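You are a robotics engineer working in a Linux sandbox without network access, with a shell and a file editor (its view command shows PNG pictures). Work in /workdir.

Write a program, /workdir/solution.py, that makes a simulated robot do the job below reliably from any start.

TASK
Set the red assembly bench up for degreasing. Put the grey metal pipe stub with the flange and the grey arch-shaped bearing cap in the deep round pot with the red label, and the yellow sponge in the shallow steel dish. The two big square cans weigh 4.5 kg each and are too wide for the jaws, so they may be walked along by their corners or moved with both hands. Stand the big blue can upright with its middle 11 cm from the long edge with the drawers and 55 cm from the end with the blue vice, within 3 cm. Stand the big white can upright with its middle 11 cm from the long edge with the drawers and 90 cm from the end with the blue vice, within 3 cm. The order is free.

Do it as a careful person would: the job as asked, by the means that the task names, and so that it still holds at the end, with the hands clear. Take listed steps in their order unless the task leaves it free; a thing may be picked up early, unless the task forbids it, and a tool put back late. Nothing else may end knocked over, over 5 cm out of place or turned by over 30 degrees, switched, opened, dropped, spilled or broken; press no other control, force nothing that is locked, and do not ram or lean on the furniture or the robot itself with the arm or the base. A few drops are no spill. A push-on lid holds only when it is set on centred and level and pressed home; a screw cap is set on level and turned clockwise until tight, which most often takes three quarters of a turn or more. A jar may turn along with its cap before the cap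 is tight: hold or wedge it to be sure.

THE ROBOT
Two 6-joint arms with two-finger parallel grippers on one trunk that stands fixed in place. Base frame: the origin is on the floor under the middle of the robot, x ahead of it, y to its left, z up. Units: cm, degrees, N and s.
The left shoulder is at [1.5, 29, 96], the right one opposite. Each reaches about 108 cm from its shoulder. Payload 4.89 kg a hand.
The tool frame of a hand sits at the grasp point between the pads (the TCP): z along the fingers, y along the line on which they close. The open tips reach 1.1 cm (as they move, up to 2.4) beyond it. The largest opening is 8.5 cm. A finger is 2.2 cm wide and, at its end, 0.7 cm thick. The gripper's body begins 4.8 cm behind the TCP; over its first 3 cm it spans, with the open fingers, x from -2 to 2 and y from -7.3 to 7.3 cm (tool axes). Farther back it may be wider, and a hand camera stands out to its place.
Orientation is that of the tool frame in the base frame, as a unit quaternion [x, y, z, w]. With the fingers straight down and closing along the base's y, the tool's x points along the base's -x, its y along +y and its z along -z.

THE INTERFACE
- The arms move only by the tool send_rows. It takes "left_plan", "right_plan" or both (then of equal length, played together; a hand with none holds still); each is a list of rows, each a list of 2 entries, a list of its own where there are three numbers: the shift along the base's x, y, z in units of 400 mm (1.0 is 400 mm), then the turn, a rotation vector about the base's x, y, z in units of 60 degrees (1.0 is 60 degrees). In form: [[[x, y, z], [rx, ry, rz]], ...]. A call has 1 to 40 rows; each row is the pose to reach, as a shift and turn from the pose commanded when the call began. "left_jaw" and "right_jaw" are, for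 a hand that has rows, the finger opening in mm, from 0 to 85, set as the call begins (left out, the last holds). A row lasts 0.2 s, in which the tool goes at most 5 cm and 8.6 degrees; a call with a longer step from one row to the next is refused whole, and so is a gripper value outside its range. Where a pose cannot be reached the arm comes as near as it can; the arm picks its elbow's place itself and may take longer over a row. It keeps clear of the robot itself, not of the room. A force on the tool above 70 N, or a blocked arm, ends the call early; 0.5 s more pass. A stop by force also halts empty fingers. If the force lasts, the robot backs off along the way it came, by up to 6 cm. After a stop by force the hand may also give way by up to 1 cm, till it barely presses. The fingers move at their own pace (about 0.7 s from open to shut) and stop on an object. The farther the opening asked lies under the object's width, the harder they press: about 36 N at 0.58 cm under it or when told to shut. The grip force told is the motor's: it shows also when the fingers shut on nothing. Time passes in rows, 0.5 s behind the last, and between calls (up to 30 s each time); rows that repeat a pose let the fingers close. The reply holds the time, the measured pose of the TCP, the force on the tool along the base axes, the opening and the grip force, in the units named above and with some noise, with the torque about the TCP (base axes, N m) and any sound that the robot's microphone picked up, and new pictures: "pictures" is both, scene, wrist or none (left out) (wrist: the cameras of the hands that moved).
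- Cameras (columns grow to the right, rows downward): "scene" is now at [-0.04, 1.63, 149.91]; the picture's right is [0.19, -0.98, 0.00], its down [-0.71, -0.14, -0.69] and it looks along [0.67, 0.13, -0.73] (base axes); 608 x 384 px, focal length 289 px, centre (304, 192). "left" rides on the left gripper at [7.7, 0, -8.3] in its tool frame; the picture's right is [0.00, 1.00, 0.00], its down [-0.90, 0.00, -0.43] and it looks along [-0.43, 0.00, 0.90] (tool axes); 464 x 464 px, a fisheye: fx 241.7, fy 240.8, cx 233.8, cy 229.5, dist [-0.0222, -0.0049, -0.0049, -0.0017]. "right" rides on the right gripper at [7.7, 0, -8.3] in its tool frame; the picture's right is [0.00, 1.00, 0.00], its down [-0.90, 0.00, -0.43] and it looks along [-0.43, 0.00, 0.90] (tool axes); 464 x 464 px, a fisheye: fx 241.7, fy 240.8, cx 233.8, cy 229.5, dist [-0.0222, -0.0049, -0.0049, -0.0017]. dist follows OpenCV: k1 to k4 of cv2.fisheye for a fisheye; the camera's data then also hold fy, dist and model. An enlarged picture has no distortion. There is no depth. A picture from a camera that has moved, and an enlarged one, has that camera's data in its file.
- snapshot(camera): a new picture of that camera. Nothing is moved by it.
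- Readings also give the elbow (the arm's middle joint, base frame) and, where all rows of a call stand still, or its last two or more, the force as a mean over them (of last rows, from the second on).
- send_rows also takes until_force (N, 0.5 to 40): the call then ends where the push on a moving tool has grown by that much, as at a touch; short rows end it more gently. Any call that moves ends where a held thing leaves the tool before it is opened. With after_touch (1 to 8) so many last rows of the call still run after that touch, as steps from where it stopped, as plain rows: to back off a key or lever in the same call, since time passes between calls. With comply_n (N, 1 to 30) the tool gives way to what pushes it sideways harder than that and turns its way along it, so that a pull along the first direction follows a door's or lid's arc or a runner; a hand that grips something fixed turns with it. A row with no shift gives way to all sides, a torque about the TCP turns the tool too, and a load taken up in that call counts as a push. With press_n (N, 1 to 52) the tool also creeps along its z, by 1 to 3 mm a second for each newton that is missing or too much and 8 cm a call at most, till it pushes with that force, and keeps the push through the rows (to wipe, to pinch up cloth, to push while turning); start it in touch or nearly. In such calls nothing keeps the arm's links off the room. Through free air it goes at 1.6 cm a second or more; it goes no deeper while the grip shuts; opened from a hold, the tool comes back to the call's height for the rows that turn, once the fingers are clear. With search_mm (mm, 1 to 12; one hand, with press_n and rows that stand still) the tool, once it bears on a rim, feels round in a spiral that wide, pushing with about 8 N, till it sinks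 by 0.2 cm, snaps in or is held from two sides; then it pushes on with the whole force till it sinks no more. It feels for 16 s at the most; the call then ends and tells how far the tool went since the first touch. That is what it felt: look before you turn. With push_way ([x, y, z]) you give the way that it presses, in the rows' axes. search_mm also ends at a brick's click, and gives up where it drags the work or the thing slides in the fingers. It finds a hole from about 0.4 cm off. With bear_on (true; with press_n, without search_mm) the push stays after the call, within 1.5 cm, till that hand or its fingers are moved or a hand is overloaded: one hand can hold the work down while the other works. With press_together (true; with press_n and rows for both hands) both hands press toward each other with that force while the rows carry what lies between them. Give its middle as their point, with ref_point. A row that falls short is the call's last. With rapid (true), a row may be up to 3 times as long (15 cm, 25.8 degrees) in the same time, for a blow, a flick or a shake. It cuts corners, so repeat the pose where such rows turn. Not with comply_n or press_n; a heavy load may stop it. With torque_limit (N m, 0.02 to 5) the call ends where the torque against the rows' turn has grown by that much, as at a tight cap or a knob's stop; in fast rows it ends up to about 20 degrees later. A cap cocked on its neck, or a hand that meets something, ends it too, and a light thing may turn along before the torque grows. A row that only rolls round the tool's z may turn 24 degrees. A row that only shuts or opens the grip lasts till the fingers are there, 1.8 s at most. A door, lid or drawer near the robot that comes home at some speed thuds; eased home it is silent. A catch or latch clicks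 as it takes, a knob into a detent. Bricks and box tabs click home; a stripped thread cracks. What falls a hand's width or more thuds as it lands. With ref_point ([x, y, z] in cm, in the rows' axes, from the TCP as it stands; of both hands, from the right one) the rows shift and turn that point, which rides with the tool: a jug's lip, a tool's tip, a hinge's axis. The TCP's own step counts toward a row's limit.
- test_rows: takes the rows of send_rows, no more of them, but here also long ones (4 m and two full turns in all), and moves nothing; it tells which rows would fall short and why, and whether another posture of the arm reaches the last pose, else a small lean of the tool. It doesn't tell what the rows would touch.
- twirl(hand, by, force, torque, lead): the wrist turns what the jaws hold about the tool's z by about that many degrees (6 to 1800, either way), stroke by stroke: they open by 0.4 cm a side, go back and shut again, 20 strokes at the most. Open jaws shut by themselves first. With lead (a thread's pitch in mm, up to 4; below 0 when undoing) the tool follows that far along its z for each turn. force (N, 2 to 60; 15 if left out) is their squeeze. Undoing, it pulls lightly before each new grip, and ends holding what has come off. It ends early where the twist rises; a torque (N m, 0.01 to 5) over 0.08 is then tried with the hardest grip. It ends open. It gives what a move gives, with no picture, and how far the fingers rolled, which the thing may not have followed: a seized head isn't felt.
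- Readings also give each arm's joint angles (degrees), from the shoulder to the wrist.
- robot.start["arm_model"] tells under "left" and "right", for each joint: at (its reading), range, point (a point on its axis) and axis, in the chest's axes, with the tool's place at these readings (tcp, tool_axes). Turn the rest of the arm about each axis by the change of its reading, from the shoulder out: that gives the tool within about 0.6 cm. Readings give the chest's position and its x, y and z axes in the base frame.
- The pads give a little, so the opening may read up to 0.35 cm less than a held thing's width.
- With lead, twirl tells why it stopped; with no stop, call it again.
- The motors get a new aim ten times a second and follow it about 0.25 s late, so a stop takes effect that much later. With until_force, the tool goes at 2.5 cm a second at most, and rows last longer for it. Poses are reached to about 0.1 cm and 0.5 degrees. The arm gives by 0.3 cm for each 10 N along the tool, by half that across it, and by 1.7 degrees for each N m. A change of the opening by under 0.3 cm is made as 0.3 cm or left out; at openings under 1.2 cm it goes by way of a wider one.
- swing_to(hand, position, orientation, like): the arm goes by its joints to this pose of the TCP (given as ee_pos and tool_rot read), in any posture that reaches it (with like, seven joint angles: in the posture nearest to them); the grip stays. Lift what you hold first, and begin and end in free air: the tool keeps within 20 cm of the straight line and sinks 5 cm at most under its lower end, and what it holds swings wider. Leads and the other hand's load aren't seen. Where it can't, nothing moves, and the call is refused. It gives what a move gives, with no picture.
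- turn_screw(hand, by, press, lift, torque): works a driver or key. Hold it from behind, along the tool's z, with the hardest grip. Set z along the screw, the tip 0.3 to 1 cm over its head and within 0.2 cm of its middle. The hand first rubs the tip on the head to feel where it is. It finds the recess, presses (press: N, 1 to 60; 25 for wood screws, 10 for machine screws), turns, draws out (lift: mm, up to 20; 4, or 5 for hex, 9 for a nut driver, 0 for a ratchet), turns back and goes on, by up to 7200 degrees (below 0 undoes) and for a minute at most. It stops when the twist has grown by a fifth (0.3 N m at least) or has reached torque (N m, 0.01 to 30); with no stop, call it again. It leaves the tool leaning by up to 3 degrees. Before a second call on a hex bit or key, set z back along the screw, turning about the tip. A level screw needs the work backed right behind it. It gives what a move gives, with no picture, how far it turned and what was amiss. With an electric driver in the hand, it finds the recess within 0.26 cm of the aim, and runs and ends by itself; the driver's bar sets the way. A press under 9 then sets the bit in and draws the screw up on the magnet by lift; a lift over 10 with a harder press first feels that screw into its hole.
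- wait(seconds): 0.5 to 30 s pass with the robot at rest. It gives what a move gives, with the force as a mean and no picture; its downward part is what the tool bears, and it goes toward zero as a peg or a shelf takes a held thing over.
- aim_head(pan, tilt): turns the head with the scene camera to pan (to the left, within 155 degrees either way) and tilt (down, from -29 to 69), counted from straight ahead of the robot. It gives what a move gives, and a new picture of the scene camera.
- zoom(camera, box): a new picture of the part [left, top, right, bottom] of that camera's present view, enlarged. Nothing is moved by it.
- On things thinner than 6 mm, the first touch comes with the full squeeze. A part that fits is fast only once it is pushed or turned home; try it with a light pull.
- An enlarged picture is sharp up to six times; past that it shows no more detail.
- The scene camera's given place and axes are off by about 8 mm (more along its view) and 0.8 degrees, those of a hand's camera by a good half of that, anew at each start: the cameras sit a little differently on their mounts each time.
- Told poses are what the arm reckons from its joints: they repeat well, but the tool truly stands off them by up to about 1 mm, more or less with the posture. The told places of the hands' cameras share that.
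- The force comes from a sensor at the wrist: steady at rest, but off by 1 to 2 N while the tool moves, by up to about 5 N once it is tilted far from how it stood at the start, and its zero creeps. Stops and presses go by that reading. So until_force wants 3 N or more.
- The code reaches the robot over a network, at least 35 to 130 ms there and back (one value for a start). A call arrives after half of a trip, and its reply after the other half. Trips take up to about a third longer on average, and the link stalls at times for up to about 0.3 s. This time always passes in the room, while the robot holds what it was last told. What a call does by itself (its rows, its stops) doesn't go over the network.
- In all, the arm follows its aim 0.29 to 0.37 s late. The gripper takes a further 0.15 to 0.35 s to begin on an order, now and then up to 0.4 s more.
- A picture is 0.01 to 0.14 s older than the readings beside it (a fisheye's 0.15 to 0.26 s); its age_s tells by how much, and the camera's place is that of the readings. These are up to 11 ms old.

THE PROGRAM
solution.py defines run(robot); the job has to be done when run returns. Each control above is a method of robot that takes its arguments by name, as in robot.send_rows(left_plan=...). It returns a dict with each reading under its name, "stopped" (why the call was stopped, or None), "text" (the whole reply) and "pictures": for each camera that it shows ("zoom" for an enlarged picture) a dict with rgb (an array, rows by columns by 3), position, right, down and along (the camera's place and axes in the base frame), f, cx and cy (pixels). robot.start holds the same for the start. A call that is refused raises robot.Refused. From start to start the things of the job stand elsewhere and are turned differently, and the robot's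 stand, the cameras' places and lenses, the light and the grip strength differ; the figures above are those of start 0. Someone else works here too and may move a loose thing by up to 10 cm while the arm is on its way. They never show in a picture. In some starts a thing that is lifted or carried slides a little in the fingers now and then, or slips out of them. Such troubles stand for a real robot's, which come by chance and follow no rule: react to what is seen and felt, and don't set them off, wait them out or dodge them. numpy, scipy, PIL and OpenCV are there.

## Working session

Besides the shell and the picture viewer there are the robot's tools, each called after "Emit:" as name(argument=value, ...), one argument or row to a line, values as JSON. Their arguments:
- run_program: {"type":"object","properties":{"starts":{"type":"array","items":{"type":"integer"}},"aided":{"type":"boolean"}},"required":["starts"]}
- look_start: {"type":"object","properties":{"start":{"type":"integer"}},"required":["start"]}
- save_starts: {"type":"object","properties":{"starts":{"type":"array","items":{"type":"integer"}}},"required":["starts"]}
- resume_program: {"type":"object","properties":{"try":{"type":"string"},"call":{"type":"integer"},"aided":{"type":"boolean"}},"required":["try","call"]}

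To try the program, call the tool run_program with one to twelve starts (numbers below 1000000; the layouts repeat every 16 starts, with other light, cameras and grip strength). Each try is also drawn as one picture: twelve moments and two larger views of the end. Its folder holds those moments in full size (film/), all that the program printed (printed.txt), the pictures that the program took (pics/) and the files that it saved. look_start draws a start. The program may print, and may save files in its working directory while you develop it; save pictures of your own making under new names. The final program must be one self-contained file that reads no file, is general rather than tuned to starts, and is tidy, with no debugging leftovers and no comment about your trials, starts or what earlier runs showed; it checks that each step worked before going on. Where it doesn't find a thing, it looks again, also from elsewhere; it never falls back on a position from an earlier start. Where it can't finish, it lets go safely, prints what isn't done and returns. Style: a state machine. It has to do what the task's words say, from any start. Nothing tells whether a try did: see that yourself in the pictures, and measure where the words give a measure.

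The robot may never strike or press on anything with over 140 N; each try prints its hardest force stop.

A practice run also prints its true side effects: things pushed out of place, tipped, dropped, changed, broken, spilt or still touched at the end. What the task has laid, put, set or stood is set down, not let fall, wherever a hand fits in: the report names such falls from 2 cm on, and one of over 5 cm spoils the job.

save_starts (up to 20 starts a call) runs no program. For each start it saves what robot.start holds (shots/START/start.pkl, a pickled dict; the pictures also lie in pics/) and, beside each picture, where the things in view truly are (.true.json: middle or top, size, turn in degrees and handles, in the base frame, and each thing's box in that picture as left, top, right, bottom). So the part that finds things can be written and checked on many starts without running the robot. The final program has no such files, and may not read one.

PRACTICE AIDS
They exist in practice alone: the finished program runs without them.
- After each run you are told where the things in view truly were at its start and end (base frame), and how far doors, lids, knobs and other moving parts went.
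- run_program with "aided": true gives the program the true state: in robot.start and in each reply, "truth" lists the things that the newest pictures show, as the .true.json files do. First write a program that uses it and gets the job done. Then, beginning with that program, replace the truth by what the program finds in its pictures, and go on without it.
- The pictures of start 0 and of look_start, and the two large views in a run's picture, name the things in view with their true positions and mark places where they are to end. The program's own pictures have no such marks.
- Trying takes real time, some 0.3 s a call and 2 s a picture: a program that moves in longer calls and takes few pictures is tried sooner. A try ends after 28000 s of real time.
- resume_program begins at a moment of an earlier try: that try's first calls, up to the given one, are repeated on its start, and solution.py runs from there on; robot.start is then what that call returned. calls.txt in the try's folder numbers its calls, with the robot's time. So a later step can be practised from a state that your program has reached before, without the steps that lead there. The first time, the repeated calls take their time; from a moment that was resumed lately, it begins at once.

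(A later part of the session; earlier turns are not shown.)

Emit:
run_program(
  starts=[2,3,6,7,8,9,10,11],
  aided=true,
)

```text
start 2: the program ran to its end; ended at 405 s after 164 calls; force stops 0; side effects: none; picture: runs/018_start2/film.png
truly, at the start (base frame, cm): greasy water outlet middle [58.2, 10.5, 91.0], turned -37.0 degrees; waste oil pot middle [78.5, 49.7, 96.5], turned 106.0 degrees; greasy main cap middle [59.7, 26.8, 89.1], turned 146.0 degrees; sponge middle [63.5, -18.1, 89.6]; nut dish middle [84.0, -26.3, 89.2], turned -14.0 degrees; wash fluid can middle [78.2, 8.0, 99.7], turned -180.0 degrees; assembly bench top top [87.0, -25.0, 88.0], turned -90.0 degrees; rinse aid can middle [84.5, -7.0, 99.7], turned -180.0 degrees
truly, at the end (base frame, cm): greasy water outlet middle [79.0, 49.0, 93.6], turned 86.0 degrees; waste oil pot middle [78.5, 49.7, 96.5], turned 105.0 degrees; sponge middle [83.7, -26.2, 89.9]; nut dish middle [84.0, -26.3, 89.2], turned -14.0 degrees; wash fluid can middle [63.7, 19.8, 99.7], turned 95.0 degrees; assembly bench top top [87.0, -25.0, 88.0], turned -90.0 degrees; rinse aid can middle [62.8, -14.5, 99.7], turned -162.0 degrees; blue vice screw middle [48.8, 63.5, 96.1], turned to 864.0 degrees (shut 0.0, open 5760.0)
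truly, parts that move: vacuum tester clamp slides from 0 (shut) to 71 (open) mm: 0 at the start, 0 to 0 on the way, 0 at the end; blanking clamp lever turns from 0 (shut) to 90 (open) degrees: 0 at the start, 0 to 0 on the way, 0 at the end; sprung blanking pad slides from 0 (shut) to 9 (open) mm: -0 at the start, -0 to -0 on the way, -0 at the end; blue vice jaw slides from 0 (shut) to 80 (open) mm: 12 at the start, 12 to 12 on the way, 12 at the end; blue vice screw turns from 0 (shut) to 5760 (open) degrees: 864 at the start, 864 to 864 on the way, 864 at the end; vacuum pump switch turns from 0 (shut) to 90 (open) degrees: 0 at the start, 0 to 0 on the way, 0 at the end; packer lever turns from 0 (shut) to 80 (open) degrees: -0 at the start, -0 to -0 on the way, -0 at the end; heater start key slides from 0 (shut) to 4 (open) mm: -0 at the start, -0 to -0 on the way, -0 at the end

start 3: the program ran to its end; ended at 518 s after 218 calls; force stops 0; side effects: none; picture: runs/018_start3/film.png
truly, at the start (base frame, cm): greasy water outlet middle [68.1, -1.8, 91.0], turned -167.0 degrees; waste oil pot middle [86.9, 62.5, 96.5], turned -4.0 degrees; greasy main cap middle [61.6, 25.8, 89.1], turned -71.0 degrees; sponge middle [74.4, -44.4, 89.6]; nut dish middle [62.6, -42.7, 89.2], turned 94.0 degrees; wash fluid can middle [79.0, 12.0, 99.7], turned -180.0 degrees; assembly bench top top [92.0, -30.0, 88.0], turned -90.0 degrees; rinse aid can middle [86.2, -3.2, 99.7], turned -180.0 degrees
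truly, at the end (base frame, cm): waste oil pot middle [86.9, 62.5, 96.5], turned -4.0 degrees; sponge middle [62.7, -42.5, 89.9]; nut dish middle [62.6, -42.7, 89.2], turned 94.0 degrees; wash fluid can middle [68.4, 15.0, 99.7], turned 179.0 degrees; assembly bench top top [92.0, -30.0, 88.0], turned -90.0 degrees; rinse aid can middle [68.3, -19.9, 99.7], turned -173.0 degrees; blue vice screw middle [53.8, 58.5, 96.1], turned to 864.0 degrees (shut 0.0, open 5760.0)
truly, parts that move: vacuum tester clamp slides from 0 (shut) to 71 (open) mm: 0 at the start, 0 to 0 on the way, 0 at the end; blanking clamp lever turns from 0 (shut) to 90 (open) degrees: 0 at the start, 0 to 0 on the way, 0 at the end; sprung blanking pad slides from 0 (shut) to 9 (open) mm: -0 at the start, -0 to -0 on the way, -0 at the end; vacuum pump switch turns from 0 (shut) to 90 (open) degrees: 0 at the start, 0 to 0 on the way, 0 at the end; blue vice jaw slides from 0 (shut) to 80 (open) mm: 12 at the start, 12 to 12 on the way, 12 at the end; blue vice screw turns from 0 (shut) to 5760 (open) degrees: 864 at the start, 864 to 864 on the way, 864 at the end; torque zero key slides from 0 (shut) to 4 (open) mm: -0 at the start, -0 to -0 on the way, -0 at the end; packer lever turns from 0 (shut) to 80 (open) degrees: -0 at the start, -0 to -0 on the way, -0 at the end
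grasp: the pipe stub is not between the fingers
carry: the dish is not where it was
carry: the dish is not where it was
carry: the dish is not where it was

start 6: the program ran to its end; ended at 351 s after 138 calls; force stops 0; side effects: none; picture: runs/018_start6/film.png
truly, at the start (base frame, cm): greasy water outlet middle [40.9, -49.1, 91.0], turned -6.0 degrees; waste oil pot middle [82.3, -17.7, 96.5], turned -57.0 degrees; greasy main cap middle [57.0, -30.7, 89.1], turned -92.0 degrees; sponge middle [44.0, -84.5, 89.6]; nut dish middle [22.5, -76.6, 89.2], turned -100.0 degrees; wash fluid can middle [61.0, -57.9, 99.7], turned 135.0 degrees; assembly bench top top [43.8, -86.3, 88.0], turned -135.0 degrees; rinse aid can middle [53.2, -71.4, 99.7], turned 135.0 degrees
truly, at the end (base frame, cm): greasy water outlet middle [82.9, -18.2, 93.6], turned 149.0 degrees; waste oil pot middle [82.3, -17.7, 96.5], turned -57.0 degrees; greasy main cap middle [83.1, -19.2, 89.5], turned 134.0 degrees; sponge middle [22.5, -76.6, 89.9]; nut dish middle [22.5, -76.6, 89.2], turned -100.0 degrees; wash fluid can middle [59.4, -38.1, 99.7], turned 121.0 degrees; assembly bench top top [43.8, -86.3, 88.0], turned -135.0 degrees; rinse aid can middle [33.9, -63.2, 99.7], turned 152.0 degrees
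truly, parts that move: blue vice jaw slides from 0 (shut) to 80 (open) mm: 12 at the start, 12 to 12 on the way, 12 at the end; blue vice screw turns from 0 (shut) to 5760 (open) degrees: 864 at the start, 864 to 864 on the way, 864 at the end; vacuum tester clamp slides from 0 (shut) to 71 (open) mm: 0 at the start, 0 to 0 on the way, 0 at the end; sprung blanking pad slides from 0 (shut) to 9 (open) mm: -0 at the start, -0 to -0 on the way, -0 at the end; blanking clamp lever turns from 0 (shut) to 90 (open) degrees: 0 at the start, 0 to 0 on the way, 0 at the end; torque zero key slides from 0 (shut) to 4 (open) mm: -0 at the start, -0 to -0 on the way, -0 at the end; packer lever turns from 0 (shut) to 80 (open) degrees: -0 at the start, -0 to -0 on the way, -0 at the end; heater start key slides from 0 (shut) to 4 (open) mm: -0 at the start, -0 to -0 on the way, -0 at the end
lift: stopped in row 8 (right hand): the held thing left the tool; the commanded pose is now the measured one
grasp: the bearing cap is not between the fingers

start 7: the program ran to its end; ended at 472 s after 202 calls; force stops 0; side effects: none; picture: runs/018_start7/film.png
truly, at the start (base frame, cm): greasy water outlet middle [59.9, -28.1, 91.0], turned -129.0 degrees; waste oil pot middle [75.9, 40.9, 96.5], turned 79.0 degrees; greasy main cap middle [60.1, 20.9, 89.1], turned 176.0 degrees; sponge middle [72.9, -52.5, 89.6]; nut dish middle [63.0, -41.5, 89.2], turned -180.0 degrees; wash fluid can middle [68.8, -1.5, 99.7], turned -180.0 degrees; assembly bench top top [87.0, -35.0, 88.0], turned -90.0 degrees; rinse aid can middle [76.7, -18.5, 99.7], turned -180.0 degrees
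truly, at the end (base frame, cm): greasy water outlet middle [75.3, 40.5, 93.6], turned 121.0 degrees; waste oil pot middle [75.9, 40.9, 96.5], turned 79.0 degrees; greasy main cap middle [75.3, 40.0, 89.5], turned 160.0 degrees; sponge middle [62.6, -41.5, 89.9]; nut dish middle [63.0, -41.5, 89.2], turned -180.0 degrees; wash fluid can middle [62.8, 9.7, 99.7], turned 88.0 degrees; rinse aid can middle [62.6, -24.5, 99.7], turned -165.0 degrees; blue vice screw middle [48.7, 53.5, 96.1], turned to 864.0 degrees (shut 0.0, open 5760.0)
truly, parts that move: vacuum tester clamp slides from 0 (shut) to 71 (open) mm: 0 at the start, 0 to 0 on the way, 0 at the end; blanking clamp lever turns from 0 (shut) to 90 (open) degrees: 0 at the start, 0 to 0 on the way, 0 at the end; sprung blanking pad slides from 0 (shut) to 9 (open) mm: -0 at the start, -0 to -0 on the way, -0 at the end; vacuum pump switch turns from 0 (shut) to 90 (open) degrees: 0 at the start, 0 to 0 on the way, 0 at the end; blue vice jaw slides from 0 (shut) to 80 (open) mm: 12 at the start, 12 to 12 on the way, 12 at the end; blue vice screw turns from 0 (shut) to 5760 (open) degrees: 864 at the start, 864 to 864 on the way, 864 at the end; torque zero key slides from 0 (shut) to 4 (open) mm: -0 at the start, -0 to -0 on the way, -0 at the end; heater start key slides from 0 (shut) to 4 (open) mm: -0 at the start, -0 to -0 on the way, -0 at the end
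walk: stopped in row 16 (left hand): the held thing left the tool; the commanded pose is now the measured one

start 8: the program ran to its end; ended at 344 s after 136 calls; force stops 0; side effects: none; picture: runs/018_start8/film.png
truly, at the start (base frame, cm): greasy water outlet middle [62.4, -13.7, 91.0], turned -57.0 degrees; waste oil pot middle [83.2, 41.7, 96.5], turned -66.0 degrees; greasy main cap middle [61.1, 28.0, 89.1], turned -1.0 degrees; sponge middle [79.9, -38.2, 89.6]; nut dish middle [65.4, -32.5, 89.2], turned -10.0 degrees; wash fluid can middle [78.5, 12.8, 99.7], turned -180.0 degrees; assembly bench top top [92.0, -25.0, 88.0], turned -90.0 degrees; rinse aid can middle [84.8, -13.4, 99.7], turned -180.0 degrees
truly, at the end (base frame, cm): greasy water outlet middle [83.7, 40.7, 93.6], turned 116.0 degrees; waste oil pot middle [83.2, 41.7, 96.5], turned -66.0 degrees; sponge middle [65.2, -32.5, 89.9]; nut dish middle [65.4, -32.5, 89.2], turned -10.0 degrees; wash fluid can middle [67.9, 19.8, 99.7], turned 171.0 degrees; assembly bench top top [92.0, -25.0, 88.0], turned -90.0 degrees; rinse aid can middle [68.5, -14.4, 99.7], turned -177.0 degrees
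truly, parts that move: vacuum tester clamp slides from 0 (shut) to 71 (open) mm: 0 at the start, 0 to 0 on the way, 0 at the end; blanking clamp lever turns from 0 (shut) to 90 (open) degrees: 0 at the start, 0 to 0 on the way, 0 at the end; sprung blanking pad slides from 0 (shut) to 9 (open) mm: -0 at the start, -0 to -0 on the way, -0 at the end; vacuum pump switch turns from 0 (shut) to 90 (open) degrees: 0 at the start, 0 to 0 on the way, 0 at the end; blue vice jaw slides from 0 (shut) to 80 (open) mm: 12 at the start, 12 to 12 on the way, 12 at the end; blue vice screw turns from 0 (shut) to 5760 (open) degrees: 864 at the start, 864 to 864 on the way, 864 at the end; bearing packer cone slides from 0 (shut) to 62 (open) mm: -0 at the start, -0 to -0 on the way, -0 at the end; torque zero key slides from 0 (shut) to 4 (open) mm: -0 at the start, -0 to -0 on the way, -0 at the end

start 9: the program ran to its end; ended at 452 s after 188 calls; force stops 0; side effects: none; picture: runs/018_start9/film.png
truly, at the start (base frame, cm): greasy water outlet middle [60.0, -16.8, 91.0], turned 151.0 degrees; waste oil pot middle [83.0, 28.7, 96.5], turned 94.0 degrees; greasy main cap middle [56.8, 19.4, 89.1], turned 89.0 degrees; sponge middle [72.9, -46.7, 89.6]; nut dish middle [56.6, -48.6, 89.2], turned -96.0 degrees; wash fluid can middle [75.7, 1.4, 99.7], turned -180.0 degrees; rinse aid can middle [73.9, -31.3, 99.7], turned -180.0 degrees
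truly, at the end (base frame, cm): greasy water outlet middle [83.5, 29.5, 93.6], turned 56.0 degrees; waste oil pot middle [83.0, 28.7, 96.5], turned 94.0 degrees; greasy main cap middle [82.1, 29.7, 89.5], turned 60.0 degrees; sponge middle [56.7, -48.5, 89.9]; nut dish middle [56.6, -48.6, 89.2], turned -96.0 degrees; wash fluid can middle [62.8, 10.9, 99.7], turned 88.0 degrees; rinse aid can middle [63.5, -25.5, 99.7], turned 178.0 degrees; blue vice screw middle [48.8, 53.5, 96.1], turned to 864.0 degrees (shut 0.0, open 5760.0)
truly, parts that move: vacuum tester clamp slides from 0 (shut) to 71 (open) mm: 0 at the start, 0 to 0 on the way, 0 at the end; blanking clamp lever turns from 0 (shut) to 90 (open) degrees: 0 at the start, 0 to 0 on the way, 0 at the end; sprung blanking pad slides from 0 (shut) to 9 (open) mm: -0 at the start, -0 to -0 on the way, -0 at the end; vacuum pump switch turns from 0 (shut) to 90 (open) degrees: 0 at the start, 0 to 0 on the way, 0 at the end; blue vice jaw slides from 0 (shut) to 80 (open) mm: 12 at the start, 12 to 12 on the way, 12 at the end; blue vice screw turns from 0 (shut) to 5760 (open) degrees: 864 at the start, 864 to 864 on the way, 864 at the end; torque zero key slides from 0 (shut) to 4 (open) mm: -0 at the start, -0 to -0 on the way, -0 at the end; packer lever turns from 0 (shut) to 80 (open) degrees: -0 at the start, -0 to -0 on the way, -0 at the end
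grasp: the pipe stub is not between the fingers
grasp: the pipe stub is not between the fingers

start 10: the program ran to its end; ended at 375 s after 155 calls; force stops 0; side effects: none; picture: runs/018_start10/film.png
truly, at the start (base frame, cm): greasy water outlet middle [57.7, -6.1, 91.0], turned 116.0 degrees; waste oil pot middle [81.4, 41.9, 96.5], turned -15.0 degrees; greasy main cap middle [54.3, 46.7, 89.1], turned 96.0 degrees; sponge middle [85.9, -34.0, 89.6]; nut dish middle [71.5, -41.1, 89.2], turned -5.0 degrees; wash fluid can middle [80.1, 5.2, 99.7], turned -180.0 degrees; assembly bench top top [87.0, -30.0, 88.0], turned -90.0 degrees; rinse aid can middle [81.9, -10.0, 99.7], turned -180.0 degrees
truly, at the end (base frame, cm): greasy water outlet middle [81.5, 40.8, 93.6], turned -61.0 degrees; waste oil pot middle [81.4, 41.9, 96.5], turned -15.0 degrees; sponge middle [71.3, -41.5, 89.9]; nut dish middle [71.5, -40.8, 89.2], turned -5.0 degrees; wash fluid can middle [63.4, 14.4, 99.7], turned 166.0 degrees; assembly bench top top [87.0, -30.0, 88.0], turned -90.0 degrees; rinse aid can middle [63.3, -19.9, 99.7], turned -168.0 degrees; blue vice screw middle [48.8, 58.5, 96.1], turned to 864.0 degrees (shut 0.0, open 5760.0)
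truly, parts that move: vacuum tester clamp slides from 0 (shut) to 71 (open) mm: 0 at the start, 0 to 0 on the way, 0 at the end; blanking clamp lever turns from 0 (shut) to 90 (open) degrees: 0 at the start, 0 to 0 on the way, 0 at the end; sprung blanking pad slides from 0 (shut) to 9 (open) mm: -0 at the start, -0 to -0 on the way, -0 at the end; blue vice jaw slides from 0 (shut) to 80 (open) mm: 12 at the start, 12 to 12 on the way, 12 at the end; blue vice screw turns from 0 (shut) to 5760 (open) degrees: 864 at the start, 864 to 864 on the way, 864 at the end; torque zero key slides from 0 (shut) to 4 (open) mm: -0 at the start, -0 to -0 on the way, -0 at the end; heater start key slides from 0 (shut) to 4 (open) mm: -0 at the start, -0 to -0 on the way, -0 at the end; packer lever turns from 0 (shut) to 80 (open) degrees: -0 at the start, -0 to -0 on the way, -0 at the end

start 11: the program ran to its end; ended at 515 s after 232 calls; force stops 0; side effects: none; picture: runs/018_start11/film.png
truly, at the start (base frame, cm): greasy water outlet middle [62.1, -11.5, 91.0], turned 25.0 degrees; waste oil pot middle [66.5, 39.9, 96.5], turned 110.0 degrees; greasy main cap middle [66.1, 11.3, 89.1], turned -93.0 degrees; sponge middle [75.4, -49.6, 89.6]; nut dish middle [59.4, -44.0, 89.2], turned 105.0 degrees; wash fluid can middle [81.3, 3.5, 99.7], turned -180.0 degrees; rinse aid can middle [76.2, -27.0, 99.7], turned -180.0 degrees
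truly, at the end (base frame, cm): greasy water outlet middle [66.2, 39.1, 93.6], turned 61.0 degrees; waste oil pot middle [66.5, 39.9, 96.5], turned 110.0 degrees; greasy main cap middle [65.8, 38.9, 89.5], turned 160.0 degrees; sponge middle [59.3, -43.6, 89.9]; nut dish middle [59.4, -44.0, 89.2], turned 105.0 degrees; wash fluid can middle [62.6, 14.8, 99.7], turned 168.0 degrees; assembly bench top top [87.0, -30.0, 88.0], turned -90.0 degrees; rinse aid can middle [62.6, -20.9, 99.7], turned 100.0 degrees; blue vice screw middle [48.8, 58.5, 96.1], turned to 864.0 degrees (shut 0.0, open 5760.0)
truly, parts that move: vacuum tester clamp slides from 0 (shut) to 71 (open) mm: 0 at the start, 0 to 0 on the way, 0 at the end; blanking clamp lever turns from 0 (shut) to 90 (open) degrees: 0 at the start, 0 to 0 on the way, 0 at the end; sprung blanking pad slides from 0 (shut) to 9 (open) mm: -0 at the start, -0 to -0 on the way, -0 at the end; blue vice jaw slides from 0 (shut) to 80 (open) mm: 12 at the start, 12 to 12 on the way, 12 at the end; blue vice screw turns from 0 (shut) to 5760 (open) degrees: 864 at the start, 864 to 864 on the way, 864 at the end; vacuum pump switch turns from 0 (shut) to 90 (open) degrees: 0 at the start, 0 to 0 on the way, 0 at the end; torque zero key slides from 0 (shut) to 4 (open) mm: -0 at the start, -0 to -0 on the way, -0 at the end; heater setting dial turns from 0 (shut) to 120 (open) degrees: 0 at the start, 0 to 0 on the way, 0 at the end
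walk: stopped in row 12 (right hand): the held thing left the tool; the commanded pose is now the measured one
```

```bash
cd /workdir; ls; wc -l src/*.py; cat build.sh; cat tail.py; cat tr.sh; cat rp.py
```

```text
benchgt.py
build.sh
cam.py
dev.py
exp.py
exp_walk.py
lib0.py
mont.py
p1.py
pics
rp.py
runs
shots
solution.py
src
start0
t1.py
t2.py
t3.py
t4.py
t5.py
t6.py
t7.py
t8.py
tab.py
tail.py
tail_walk.py
tr.sh
   95 src/a_base.py
   67 src/b_kin.py
   27 src/c_body.py
  161 src/d_world.py
  234 src/e_view.py
  113 src/f_find.py
  242 src/g_plan.py
  117 src/h_walk.py
   63 src/i_body.py
  377 src/j_job.py
 1496 total
#!/bin/bash
cd /workdir; cat src/*.py > solution.py; for f in "$@"; do cat $f >> solution.py; done; python3 -c "import ast;ast.parse(open('solution.py').read())" && wc -l solution.py


# ======== development tail (not part of the final program)
import pickle, time as _time
_TN={'blue can':'wash fluid can','white can':'rinse aid can','pot':'waste oil pot','sponge':'sponge','dish':'nut dish','bearing cap':'greasy main cap','pipe stub':'greasy water outlet'}
_log=open('trace.txt','w',buffering=1)
def _p(*a): print(*a,file=_log)
np.set_printoptions(precision=2,suppress=True,linewidth=200)
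class _Rec:
    def __init__(s,robot):
        s.r=robot; s.Refused=robot.Refused; s.start=robot.start; s.f=open('replies.pkl','wb'); s.n=0; s.truth={}; s.dump('start',{},robot.start)
    def dump(s,name,kw,r):
        d=dict(r)
        for t in r.get('truth') or []: s.truth[t['name']]=t
        s.fresh={t['name'] for t in r.get('truth') or []}
        if d.get('pictures'): d['pictures']={k:{**p,'rgb':cv2.imencode('.png',p['rgb'])[1]} for k,p in d['pictures'].items()}
        pickle.dump((name,kw,d),s.f); s.f.flush()
    def __getattr__(s,name):
        def call(**kw):
            r=getattr(s.r,name)(**kw); s.n+=1; s.dump(name,kw,r)
            if name=='send_rows':
                h='left' if 'left_plan' in kw else 'right'
                _p('  #%d t%.0f %s n%d'%(s.n,r['time'],h[0],len(kw[h+'_plan'])),{k:v for k,v in kw.items() if 'plan' not in k} or '',r[h+'_ee_pos'],'F',r[h+'_contact_force'],'T',r[h+'_wrist_torque'],'w',r[h+'_gripper_width'],r[h+'_grasp_force'],(r['stopped'] or '')[:130])
                extra=[l for l in r['text'].split('\n') if 'joints allow' not in l and (':' not in l[:45] or 'sound' in l or 'heard' in l or 'short' in l)]
                if extra: _p('     text:',' | '.join(extra)[:300])
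            else: _p('  #%d'%s.n,name,kw)
            return r
        return call
_locate=locate
def locate(name,views,*a,**k):
    sc,P=_locate(name,views,*a,**k); t=_REC.truth.get(_TN[name]); e=''
    if t and 'centre' in t and (len(views)>1 or _TN[name] in _REC.fresh): e='err %s'%(P.p[:2]-t['centre'][:2])
    _p('    locate',name,len(views),'%.2f'%sc,P.p[:2],'%.0f'%P.yaw,e); return sc,P
_metal=edges_in
def edges_in(*a):
    r=_metal(*a); _p('    metal',r); return r
def _wrapstate(n):
    f=getattr(Job,n)
    def g(self):
        t=_time.process_time(); _p('STATE',n,self.plan.name if self.plan else '')
        try: r=f(self)
        except Exception as e: _p('  !!',repr(e)); raise
        if n=='choose' and self.plan: _p('    plan',self.plan.name,self.plan.hand,self.plan.handover,self.plan.steps,'cpu %.1f'%(_time.process_time()-t))
        if n in('survey','find_bench') and self.scene: _p('    bench',self.scene.bench.p,'%.2f'%self.scene.bench.yaw,self.errors)
        return r
    g.__name__=n; setattr(Job,n,g)
for _n in 'find_bench survey choose approach grasp lift carry set_down release inspect walk recover finish search review put_back'.split():
    if hasattr(Job,_n): _wrapstate(_n)
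def run(robot):
    global _REC
    _REC=_Rec(robot); Job(_REC).run()
#!/bin/bash
# tr.sh run from to : compact trace between call numbers
awk -v a=$2 -v b=$3 '{ if (match($0,/#[0-9]+/)) n=substr($0,RSTART+1,RLENGTH-1)+0; if (n>=a && n<=b) print }' runs/$1*/trace.txt | sed -E "s/ T \[[^]]*\]//; s/\{'camera': '([lr])[a-z]*'\}/\1/; s/'(until_force|left_jaw|right_jaw)'/\1/g; s/stopped in row/ST/; s/\((left|right) hand\): //; s/the force on the tool changed.*/touch/; s/; the commanded.*//; s/  +/ /g" | cut -c1-${4:-150}
from dev import *
import re
def load(run):
    d=glob.glob('/workdir/runs/%s*'%run)[0]; f=open(d+'/replies.pkl','rb'); out=[]
    while True:
        try: out.append(pickle.load(f))
        except EOFError: break
    V={}; T={}; tr={}; last=None
    for i,(n,kw,r) in enumerate(out):
        if 'left_ee_pos' in r: last=r
        for t in r.get('truth') or []: tr[t['name']]=t
        T[i]=dict(tr)
        if n=='snapshot':
            k,p=list(r['pictures'].items())[0]; p=dict(p); p['rgb']=cv2.imdecode(p['rgb'],1)
            V[i]=View(k,p,bodyballs(last)); V[i].reading=last
    txt=open(d+'/trace.txt').read()
    m=[l for l in txt.split('\n') if l.startswith('    bench') and 'left' in l][0]
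    nums=[float(x) for x in re.findall(r'-?\d+\.\d*',m)]
    B=Pose.flat(nums[0],nums[1],nums[3]); E={'left':np.array(nums[4:10]),'right':np.array(nums[10:16])}
    n0=int(re.findall(r'#(\d+)',txt[:txt.index('STATE choose')])[-1])
    W={h:wood_colour([v for i,v in V.items() if v.name==h and i<=n0]) for h in {v.name for i,v in V.items() if i<=n0}}
    for v in V.values(): v.correct(E[v.name]); v.colours=Colours(v,W[v.name])
    return B,V,T,out
def evid(name,v,B,P,S=14):
    k=KINDS[name]; masks=hiding_masks([v],B,fitting_blocks(B,FITTINGS) if k.small else [],k.small)
    ax=np.arange(-S,S,.1); ims=[]
    for p in k.patches:
        e=evidence([v],masks,p.colours,P,ax,ax)[0]; im=np.repeat(((e+1)*127).astype(np.uint8)[...,None],3,2)
        cv2.polylines(im,[((p.outline[:,1::-1]+S)*10).astype(np.int32)],True,(255,0,0),1); ims.append(Image.fromarray(im[::-1,::-1]))
    return ims
def sheet(ims,cols,h,out='/tmp/m.png'):
    fs=[]
    for i,im in enumerate(ims):
        if isinstance(im,np.ndarray): im=Image.fromarray(im)
        fs.append('/tmp/_s%d.png'%i); im.save(fs[-1])
    mont(fs,out,cols,h)
```

```bash
cd /workdir; cat src/a_base.py src/b_kin.py src/c_body.py src/d_world.py
```

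```text
import itertools
from collections import Counter
from dataclasses import dataclass, replace
from functools import cached_property

import cv2
import numpy as np
from scipy.optimize import least_squares
from scipy.spatial.transform import Rotation

# Units are cm, degrees and N; places are in the robot's base frame.
HANDS = ("left", "right")
UP = np.array([0.0, 0.0, 1.0])
TOP = 88.0                                   # height of the bench top


# ---------------------------------------------------------------- geometry

def turn(vector):
    """Rotation matrix of a rotation vector in degrees."""
    return cv2.Rodrigues(np.radians(np.asarray(vector, float)))[0]


def spin(angle):
    """Rotation about the vertical."""
    c, s = np.cos(np.radians(angle)), np.sin(np.radians(angle))
    return np.array([[c, -s, 0.0], [s, c, 0.0], [0.0, 0.0, 1.0]])


def turn_between(first, second):
    """Rotation vector, in degrees, that takes one orientation to another."""
    return Rotation.from_matrix(second @ first.T).as_rotvec(degrees=True)


def wrap(angle, period=360.0):
    return (angle + period / 2) % period - period / 2


def bearing(vector):
    return np.degrees(np.arctan2(vector[1], vector[0]))


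def length(vector):
    return float(np.linalg.norm(vector))


def pointing(yaw, pitch=0.0, roll=0.0):
    """Fingers down, camera behind them as seen along yaw; pitch swings the tips forward."""
    return spin(yaw) @ turn([roll, 0, 0]) @ turn([0, -pitch, 0]) @ np.diag([-1.0, 1.0, -1.0])


@dataclass(frozen=True)
class Pose:
    """A frame: its origin and its axes as columns."""
    p: np.ndarray
    R: np.ndarray

    @staticmethod
    def flat(x, y, yaw, z=TOP):
        return Pose(np.array([x, y, z], float), spin(yaw))

    @property
    def yaw(self):
        return bearing(self.R[:, 0])

    def __matmul__(self, other):
        return Pose(self.p + self.R @ other.p, self.R @ other.R)

    def inverse(self):
        return Pose(-self.R.T @ self.p, self.R.T)

    def place(self, points):
        return np.asarray(points, float) @ self.R.T + self.p

    def local(self, points):
        return (np.asarray(points, float) - self.p) @ self.R

    def shifted(self, shift):
        return Pose(self.p + shift, self.R)

    def raised(self, height):
        return self.shifted(height * UP)

    def turned(self, rotation):
        return Pose(self.p, rotation @ self.R)


def densify(poses, step=4.5, angle=8.0):
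    """The poses after the first, with others in between so that no step is too long."""
    out = []
    for a, b in zip(poses, poses[1:]):
        w = turn_between(a.R, b.R)
        n = int(max(1, np.ceil(length(b.p - a.p) / step), np.ceil(length(w) / angle)))
        out += [Pose(a.p + (b.p - a.p) * k / n, turn(w * k / n) @ a.R) for k in range(1, n + 1)]
    return out


# ---------------------------------------------------------------- the arms' shape

UPPER_ARM, FOREARM, WRIST_OFFSET, WRIST_LINK, HAND_LENGTH = 42.5, 39.2, 13.3, 10.0, 24.2
SIDE = {"left": 1.0, "right": -1.0}
ARM_BASE = {hand: np.array([6.0, 42.0 * side, 96.0]) for hand, side in SIDE.items()}
MOST_ROLL = 170.0


def tip_reach(opening):
    """How far the finger tips stand beyond the TCP."""
    return float(np.interp(opening, [2.5, 4.0, 6.0, 7.0, 8.5], [2.45, 2.3, 1.97, 1.7, 1.17]))


class Posture:
    """Elbow-up inverse kinematics of one arm for a list of tool poses."""

    def __init__(self, hand, poses):
        self.p = np.array([pose.p for pose in poses])
        self.R = np.array([pose.R for pose in poses])
        side, base, z = SIDE[hand], ARM_BASE[hand], self.R[:, :, 2]
        wrist = self.p - HAND_LENGTH * z
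        rel = wrist - base
        radius = np.hypot(rel[:, 0], rel[:, 1])
        heading = np.arctan2(rel[:, 1], rel[:, 0]) + side * np.arcsin(
            np.minimum(1, WRIST_OFFSET / radius))
        out = np.stack([np.cos(heading), np.sin(heading), 0 * heading], 1)
        across = np.cross(UP, out)
        link = np.cross(z, across)
        upright = np.linalg.norm(link, axis=1)
        link /= upright[:, None] + 1e-9
        knuckle = wrist - WRIST_LINK * link
        r, h = ((knuckle - base) * out).sum(1), (knuckle - base)[:, 2]
        span = np.hypot(r, h)
        lift = np.arctan2(h, r) + np.arccos(np.clip(
            (span ** 2 + UPPER_ARM ** 2 - FOREARM ** 2) / (2 * span * UPPER_ARM), -1, 1))
        elbow = base + UPPER_ARM * (np.cos(lift)[:, None] * out + np.sin(lift)[:, None] * UP)
        x = self.R[:, :, 0]
        self.roll = np.degrees(np.arctan2((np.cross(link, x) * z).sum(1), -(link * x).sum(1)))
        self.slack = UPPER_ARM + FOREARM - span
        self.fits = ((self.slack > 1.0) & (span > 22) & (r > 2) & (radius > WRIST_OFFSET + 8)
                     & (upright > 0.4) & (np.abs(self.roll) < MOST_ROLL))
        inward = -side * WRIST_OFFSET * across
        self.links = [(base + inward, elbow + inward, 6.0, 7), (elbow + inward, elbow, 6.5, 3),
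                      (elbow, knuckle - inward, 4.5, 9),
                      (knuckle - 1.2 * inward, knuckle + 0.2 * inward, 4.6, 5),
                      (knuckle, wrist + 2.5 * link, 4.4, 4), (wrist - 2.5 * z, wrist + 4 * z, 4.4, 3)]

    def reachable(self):
        """Whether the arm can run through all the poses without passing a joint's end."""
        return bool(self.fits.all() and (np.abs(np.diff(self.roll)) < 90).all())

    def arm_balls(self):
        """Balls (x, y, z, radius) that fill the links, for each pose."""
        balls = []
        for a, b, radius, count in self.links:
            for t in np.linspace(0, 1, count):
                centre = a + (b - a) * t
                balls.append(np.column_stack([centre, np.full(len(centre), radius)]))
        return np.stack(balls, 1)

    def carried(self, balls):
        """Balls given in the tool frame, placed at each pose."""
        centres = np.einsum("nij,kj->nki", self.R, balls[:, :3]) + self.p[:, None]
        radii = np.broadcast_to(balls[:, 3:], centres.shape[:2] + (1,))
        return np.concatenate([centres, radii], 2)


def string_of_balls(first, last, radius, count):
    return [[*point, radius] for point in np.linspace(first, last, count)]


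def hand_balls(opening):
    """Balls (x, y, z, radius) in the tool frame that fill the hand and its camera."""
    tip, half = tip_reach(opening), opening / 2
    swing = np.radians(np.interp(opening, [0, 3.5, 6, 8.5], [46, 29, 16, 0]))
    knuckle = (3.06 + 3.15 * np.cos(swing) + 0.38 * np.sin(swing),
               -8.35 + 3.15 * np.sin(swing) - 0.38 * np.cos(swing))
    finger = []
    for x in (-0.7, 0.7):
        finger += string_of_balls((x, half + 0.38, tip - 0.4), (x, half + 0.4, tip - 1.8), 0.4, 3)
        finger += string_of_balls((x, half + 0.55, tip - 2.5), (x, half + 0.9, tip - 4.3), 0.6, 3)
        finger += string_of_balls((x, half + 2.5, tip - 5.15), (x, *knuckle), 0.62, 5)
        finger += string_of_balls((x, half + 0.7, tip - 5.0), (x, 1.3, -7.7), 1.1, 4)
    finger = np.array(finger)
    body = [[0, y, -6.8, 2.0] for y in (-1.8, 0, 1.8)]
    body += [[2.9 * np.cos(a), 2.9 * np.sin(a), -8.9, 1.0] for a in np.arange(12) * np.pi / 6]
    body += string_of_balls((0, 0, -11.2), (0, 0, -19), 4.0, 5)
    plug = [[-4.55, y, z, 0.75] for y in (-1.0, 1.0) for z in (-9.1, -10.6, -12.1)]
    camera = [[x, y, z, 0.7] for y in (-0.55, 0.55)
              for x, z in ((8.95, -11.0), (7.95, -11.6), (7.4, -10.1), (8.35, -9.45))]
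    camera += string_of_balls((7.0, 0, -11.6), (4.5, 0, -12.6), 0.9, 3)
    return np.vstack([finger, finger * [1, -1, 1, 1], body, plug, camera])


# ---------------------------------------------------------------- the things and the room

@dataclass(frozen=True)
class Block:
    """An upright box with rounded corners; a disc where the rounding is half its width."""
    pose: Pose
    size: tuple
    rounding: float = 0.0

    def outline(self, height=0.0, grown=0.0):
        angles = np.radians(np.arange(7.5, 360, 15))
        ring = np.column_stack([np.cos(angles), np.sin(angles)])
        points = (np.sign(ring) * (np.array(self.size[:2]) / 2 - self.rounding)
                  + ring * (self.rounding + grown))
        return self.pose.place(np.column_stack([points, np.full(len(points), height)]))

    def rim(self, height=0.0, spacing=1.5):
        """Evenly spaced places round the outline."""
        ring = self.outline(height)
        ring = np.vstack([ring, ring[0]])
        run = np.r_[0, np.cumsum(np.linalg.norm(np.diff(ring, axis=0), axis=1) + 1e-9)]
        marks = np.r_[run[2::6], run[3::6], np.arange(0, run[-1], spacing)]
        return np.column_stack([np.interp(marks, run, axis) for axis in ring.T])

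    def side_distance(self, points):
        q = np.abs(self.pose.local(points)[..., :2]) - np.array(self.size[:2]) / 2 + self.rounding
        return (np.linalg.norm(q.clip(0), axis=-1) + np.minimum(q.max(-1), 0)) - self.rounding

    def distance(self, points):
        side, over = self.side_distance(points), points[..., 2] - self.pose.p[2] - self.size[2]
        return np.hypot(side.clip(0), over.clip(0)) + np.minimum(np.maximum(side, over), 0)


class Hollow(Block):
    """A vessel as it is met from inside: a thick wall round the outline."""

    def side_distance(self, points):
        return np.abs(super().side_distance(points) - 4) - 4


# The bench's fittings, as keep-out boxes: cm from the drawer edge, cm from the vice end, height,
# and the rounding of the corners.
FITTINGS = {
    "vice foot": (4.5, 17.5, 3.5, 16.5, 2.5, 6.5),
    "vice jaws": (1.5, 12.5, 4.5, 15.5, 13.5, 0),
    "vice anvil": (12, 21, 6.5, 13.5, 10.5, 0),
    "vice handle": (-6, 2, 3, 16, 15, 0),
    "cylinder head": (41, 62, 13, 55, 14.5, 0),
    "spark plugs": (43.5, 62, 17, 52, 20.5, 0),
    "head's left foot": (38, 42, 12, 18, 1.5, 0),
    "head's right foot": (38, 42, 50, 56, 1.5, 0),
    "vacuum tester": (41, 66, 62.5, 83.5, 11, 0),
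    "vacuum switch": (38.5, 41, 65, 69, 7.5, 0),
    "vacuum clamp": (45, 66, 67, 80, 52, 0),
    "heater": (40, 60, 91, 109.5, 12, 0),
    "heater dial": (37.6, 40, 92.8, 97.2, 8, 0),
    "heater key": (38.3, 40, 102.8, 106.2, 7.5, 0),
    "packer": (42, 66, 116, 131, 46, 0),
    "torque tester's plate": (5, 19, 122, 140, 1.5, 0),
    "torque tester": (6, 18, 124, 140, 7.5, 0),
    "torque wrench": (6, 18, 129, 185, 13, 0),
    "far end's tools": (23, 66, 129.5, 200, 3, 0),
    "far end's jig": (42, 66, 131, 200, 35, 0),
}
SURROUNDINGS = {"back of the bench": (62, 90, -10, 200, 55, 0), "crane": (5, 90, -90, -17, 120, 0)}


def fitting_blocks(bench, table):
    return [Block(bench @ Pose.flat((u0 + u1) / 2, -(v0 + v1) / 2, 0, 0), (u1 - u0, v1 - v0, h), r)
            for u0, u1, v0, v1, h, r in table.values()]


def part(long, wide, high, rounding=0.0, x=0.0):
    return Block(Pose.flat(x, 0, 0, 0), (long, wide, high), rounding)


@dataclass(frozen=True)
class Patch:
    """An outline of a thing, and the colour that fills it at each of some heights."""
    outline: np.ndarray
    colours: tuple
    weight: float = 1.0


@dataclass(frozen=True)
class Hold:
    """How a thing is taken; points, yaws and (pitch, roll) tilts go from best to worst."""
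    points: tuple                            # between the pads, as low as the tips may go
    width: float                             # the jaws' opening with the thing held
    opening: float                           # asked for on the way down to it
    squeezed: float                          # asked for to hold it
    loosened: tuple                          # asked for in turn to let go, each a little higher up
    yaws: tuple
    tilts: tuple


@dataclass(frozen=True)
class Kind:
    """A thing's shape and looks; period is the turn after which it looks the same."""
    bounds: Block
    period: int
    patches: tuple
    hold: Hold = None
    parts: tuple = ()

    @property
    def small(self):
        return self.bounds.size[2] < 10


def pitches(*angles):
    return tuple((angle, 0) for angle in angles)


def can_kind(colour):
    body, screw_cap = part(17, 13, 21, 1.5), part(3.9, 3.9, 23.5, 1.95, -4.3)
    patches = (Patch(body.outline(), ((colour, 20.3), ("not_wood", 0.8)), 0.5),
               Patch(screw_cap.outline(), (("screw_cap", 23.4), ("screw_cap", 22.8)), 0.5))
    hold = Hold(((-4.3, 0, 21.15),), 3.9, 7.5, 0, (7.5,), (0, 180, 30, -30, 150, -150),
                pitches(10, 0, 20, -10, 28, -20, -28))
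    return Kind(part(17, 13, 23.5, 1.5), 360, patches, hold, (body, screw_cap))


ARCH = np.array([(-5.5, 2.6), (-5.5, -1.5), (-2.9, -2.6), (2.9, -2.6), (5.5, -1.5), (5.5, 2.6)]
                + [(2.9 * np.cos(a), 2.6 - 2.9 * np.sin(a)) for a in np.linspace(0, np.pi, 11)])
FLANGE = np.array([(4.8, 0), (2.4, 2.85), (0, 3.4), (-2.4, 2.85),
                   (-4.8, 0), (-2.4, -2.85), (0, -3.4), (2.4, -2.85)])
POT, SPONGE, DISH = part(17.7, 17.7, 17, 8.85), part(9, 6, 3.2, 0.5), part(14, 10, 2.5)
KINDS = {
    "blue can": can_kind("blue"),
    "white can": can_kind("white"),
    "pot": Kind(POT, 0, (Patch(POT.outline(), (("pot", 17), ("pot", 5))),)),
    "sponge": Kind(
        SPONGE, 180, (Patch(SPONGE.outline(), (("sponge", 3.0), ("sponge", 0.5))),),
        Hold(((0, 0, 0.9), (2.5, 0, 0.9), (-2.5, 0, 0.9)), 4.5, 8.5, 4.4, (7.2, 8.5), (0, 180),
             pitches(0, 10, -10, 20, -20) + tuple(itertools.product((0, 15, -15), (12, -12))))),
    "dish": Kind(DISH, 180, (Patch(DISH.outline(), (("grey", 2.4),)),)),
    "bearing cap": Kind(
        part(11, 5.2, 2.2, 0.3), 360, (Patch(ARCH, (("grey", 2.2),)),),
        Hold(((0, -1.35, 0.25),), 2.5, 5.0, 0, (3.7,), (0, 180), pitches(-11, -5, -17))),
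    "pipe stub": Kind(
        part(9.6, 6.8, 6, 3.4), 180, (Patch(FLANGE, (("grey", 0.8),)),),
        Hold(((0, 0, 3.0),), 3.3, 7.0, 0, (4.5,), (0, 180, 90, -90, 45, -45, 135, -135),
             pitches(-12, -20, -4)),
        (part(9.6, 3, 1, 1.5), part(6.8, 6.8, 2.5, 3.4), part(3.4, 3.4, 6, 1.7))),
}
CAN_GOALS = {"blue can": (11.0, -55.0, 0.0), "white can": (11.0, -90.0, 0.0)}
HOMES = {"bearing cap": "pot", "pipe stub": "pot", "sponge": "dish"}
PERCH = (0.0, -0.7, 0.0)                     # where on the bearing cap the stub stands firm
INSIDES = {"pot": (part(17, 17, 17, 8.5), 0.4), "dish": (part(13.3, 9.3, 2.5), 0.4)}   # and floor


def block_of(name, pose):
    return replace(KINDS[name].bounds, pose=pose)


def parts_of(name, pose):
    kind = KINDS[name]
    return [replace(block, pose=pose @ block.pose) for block in kind.parts or [kind.bounds]]
```

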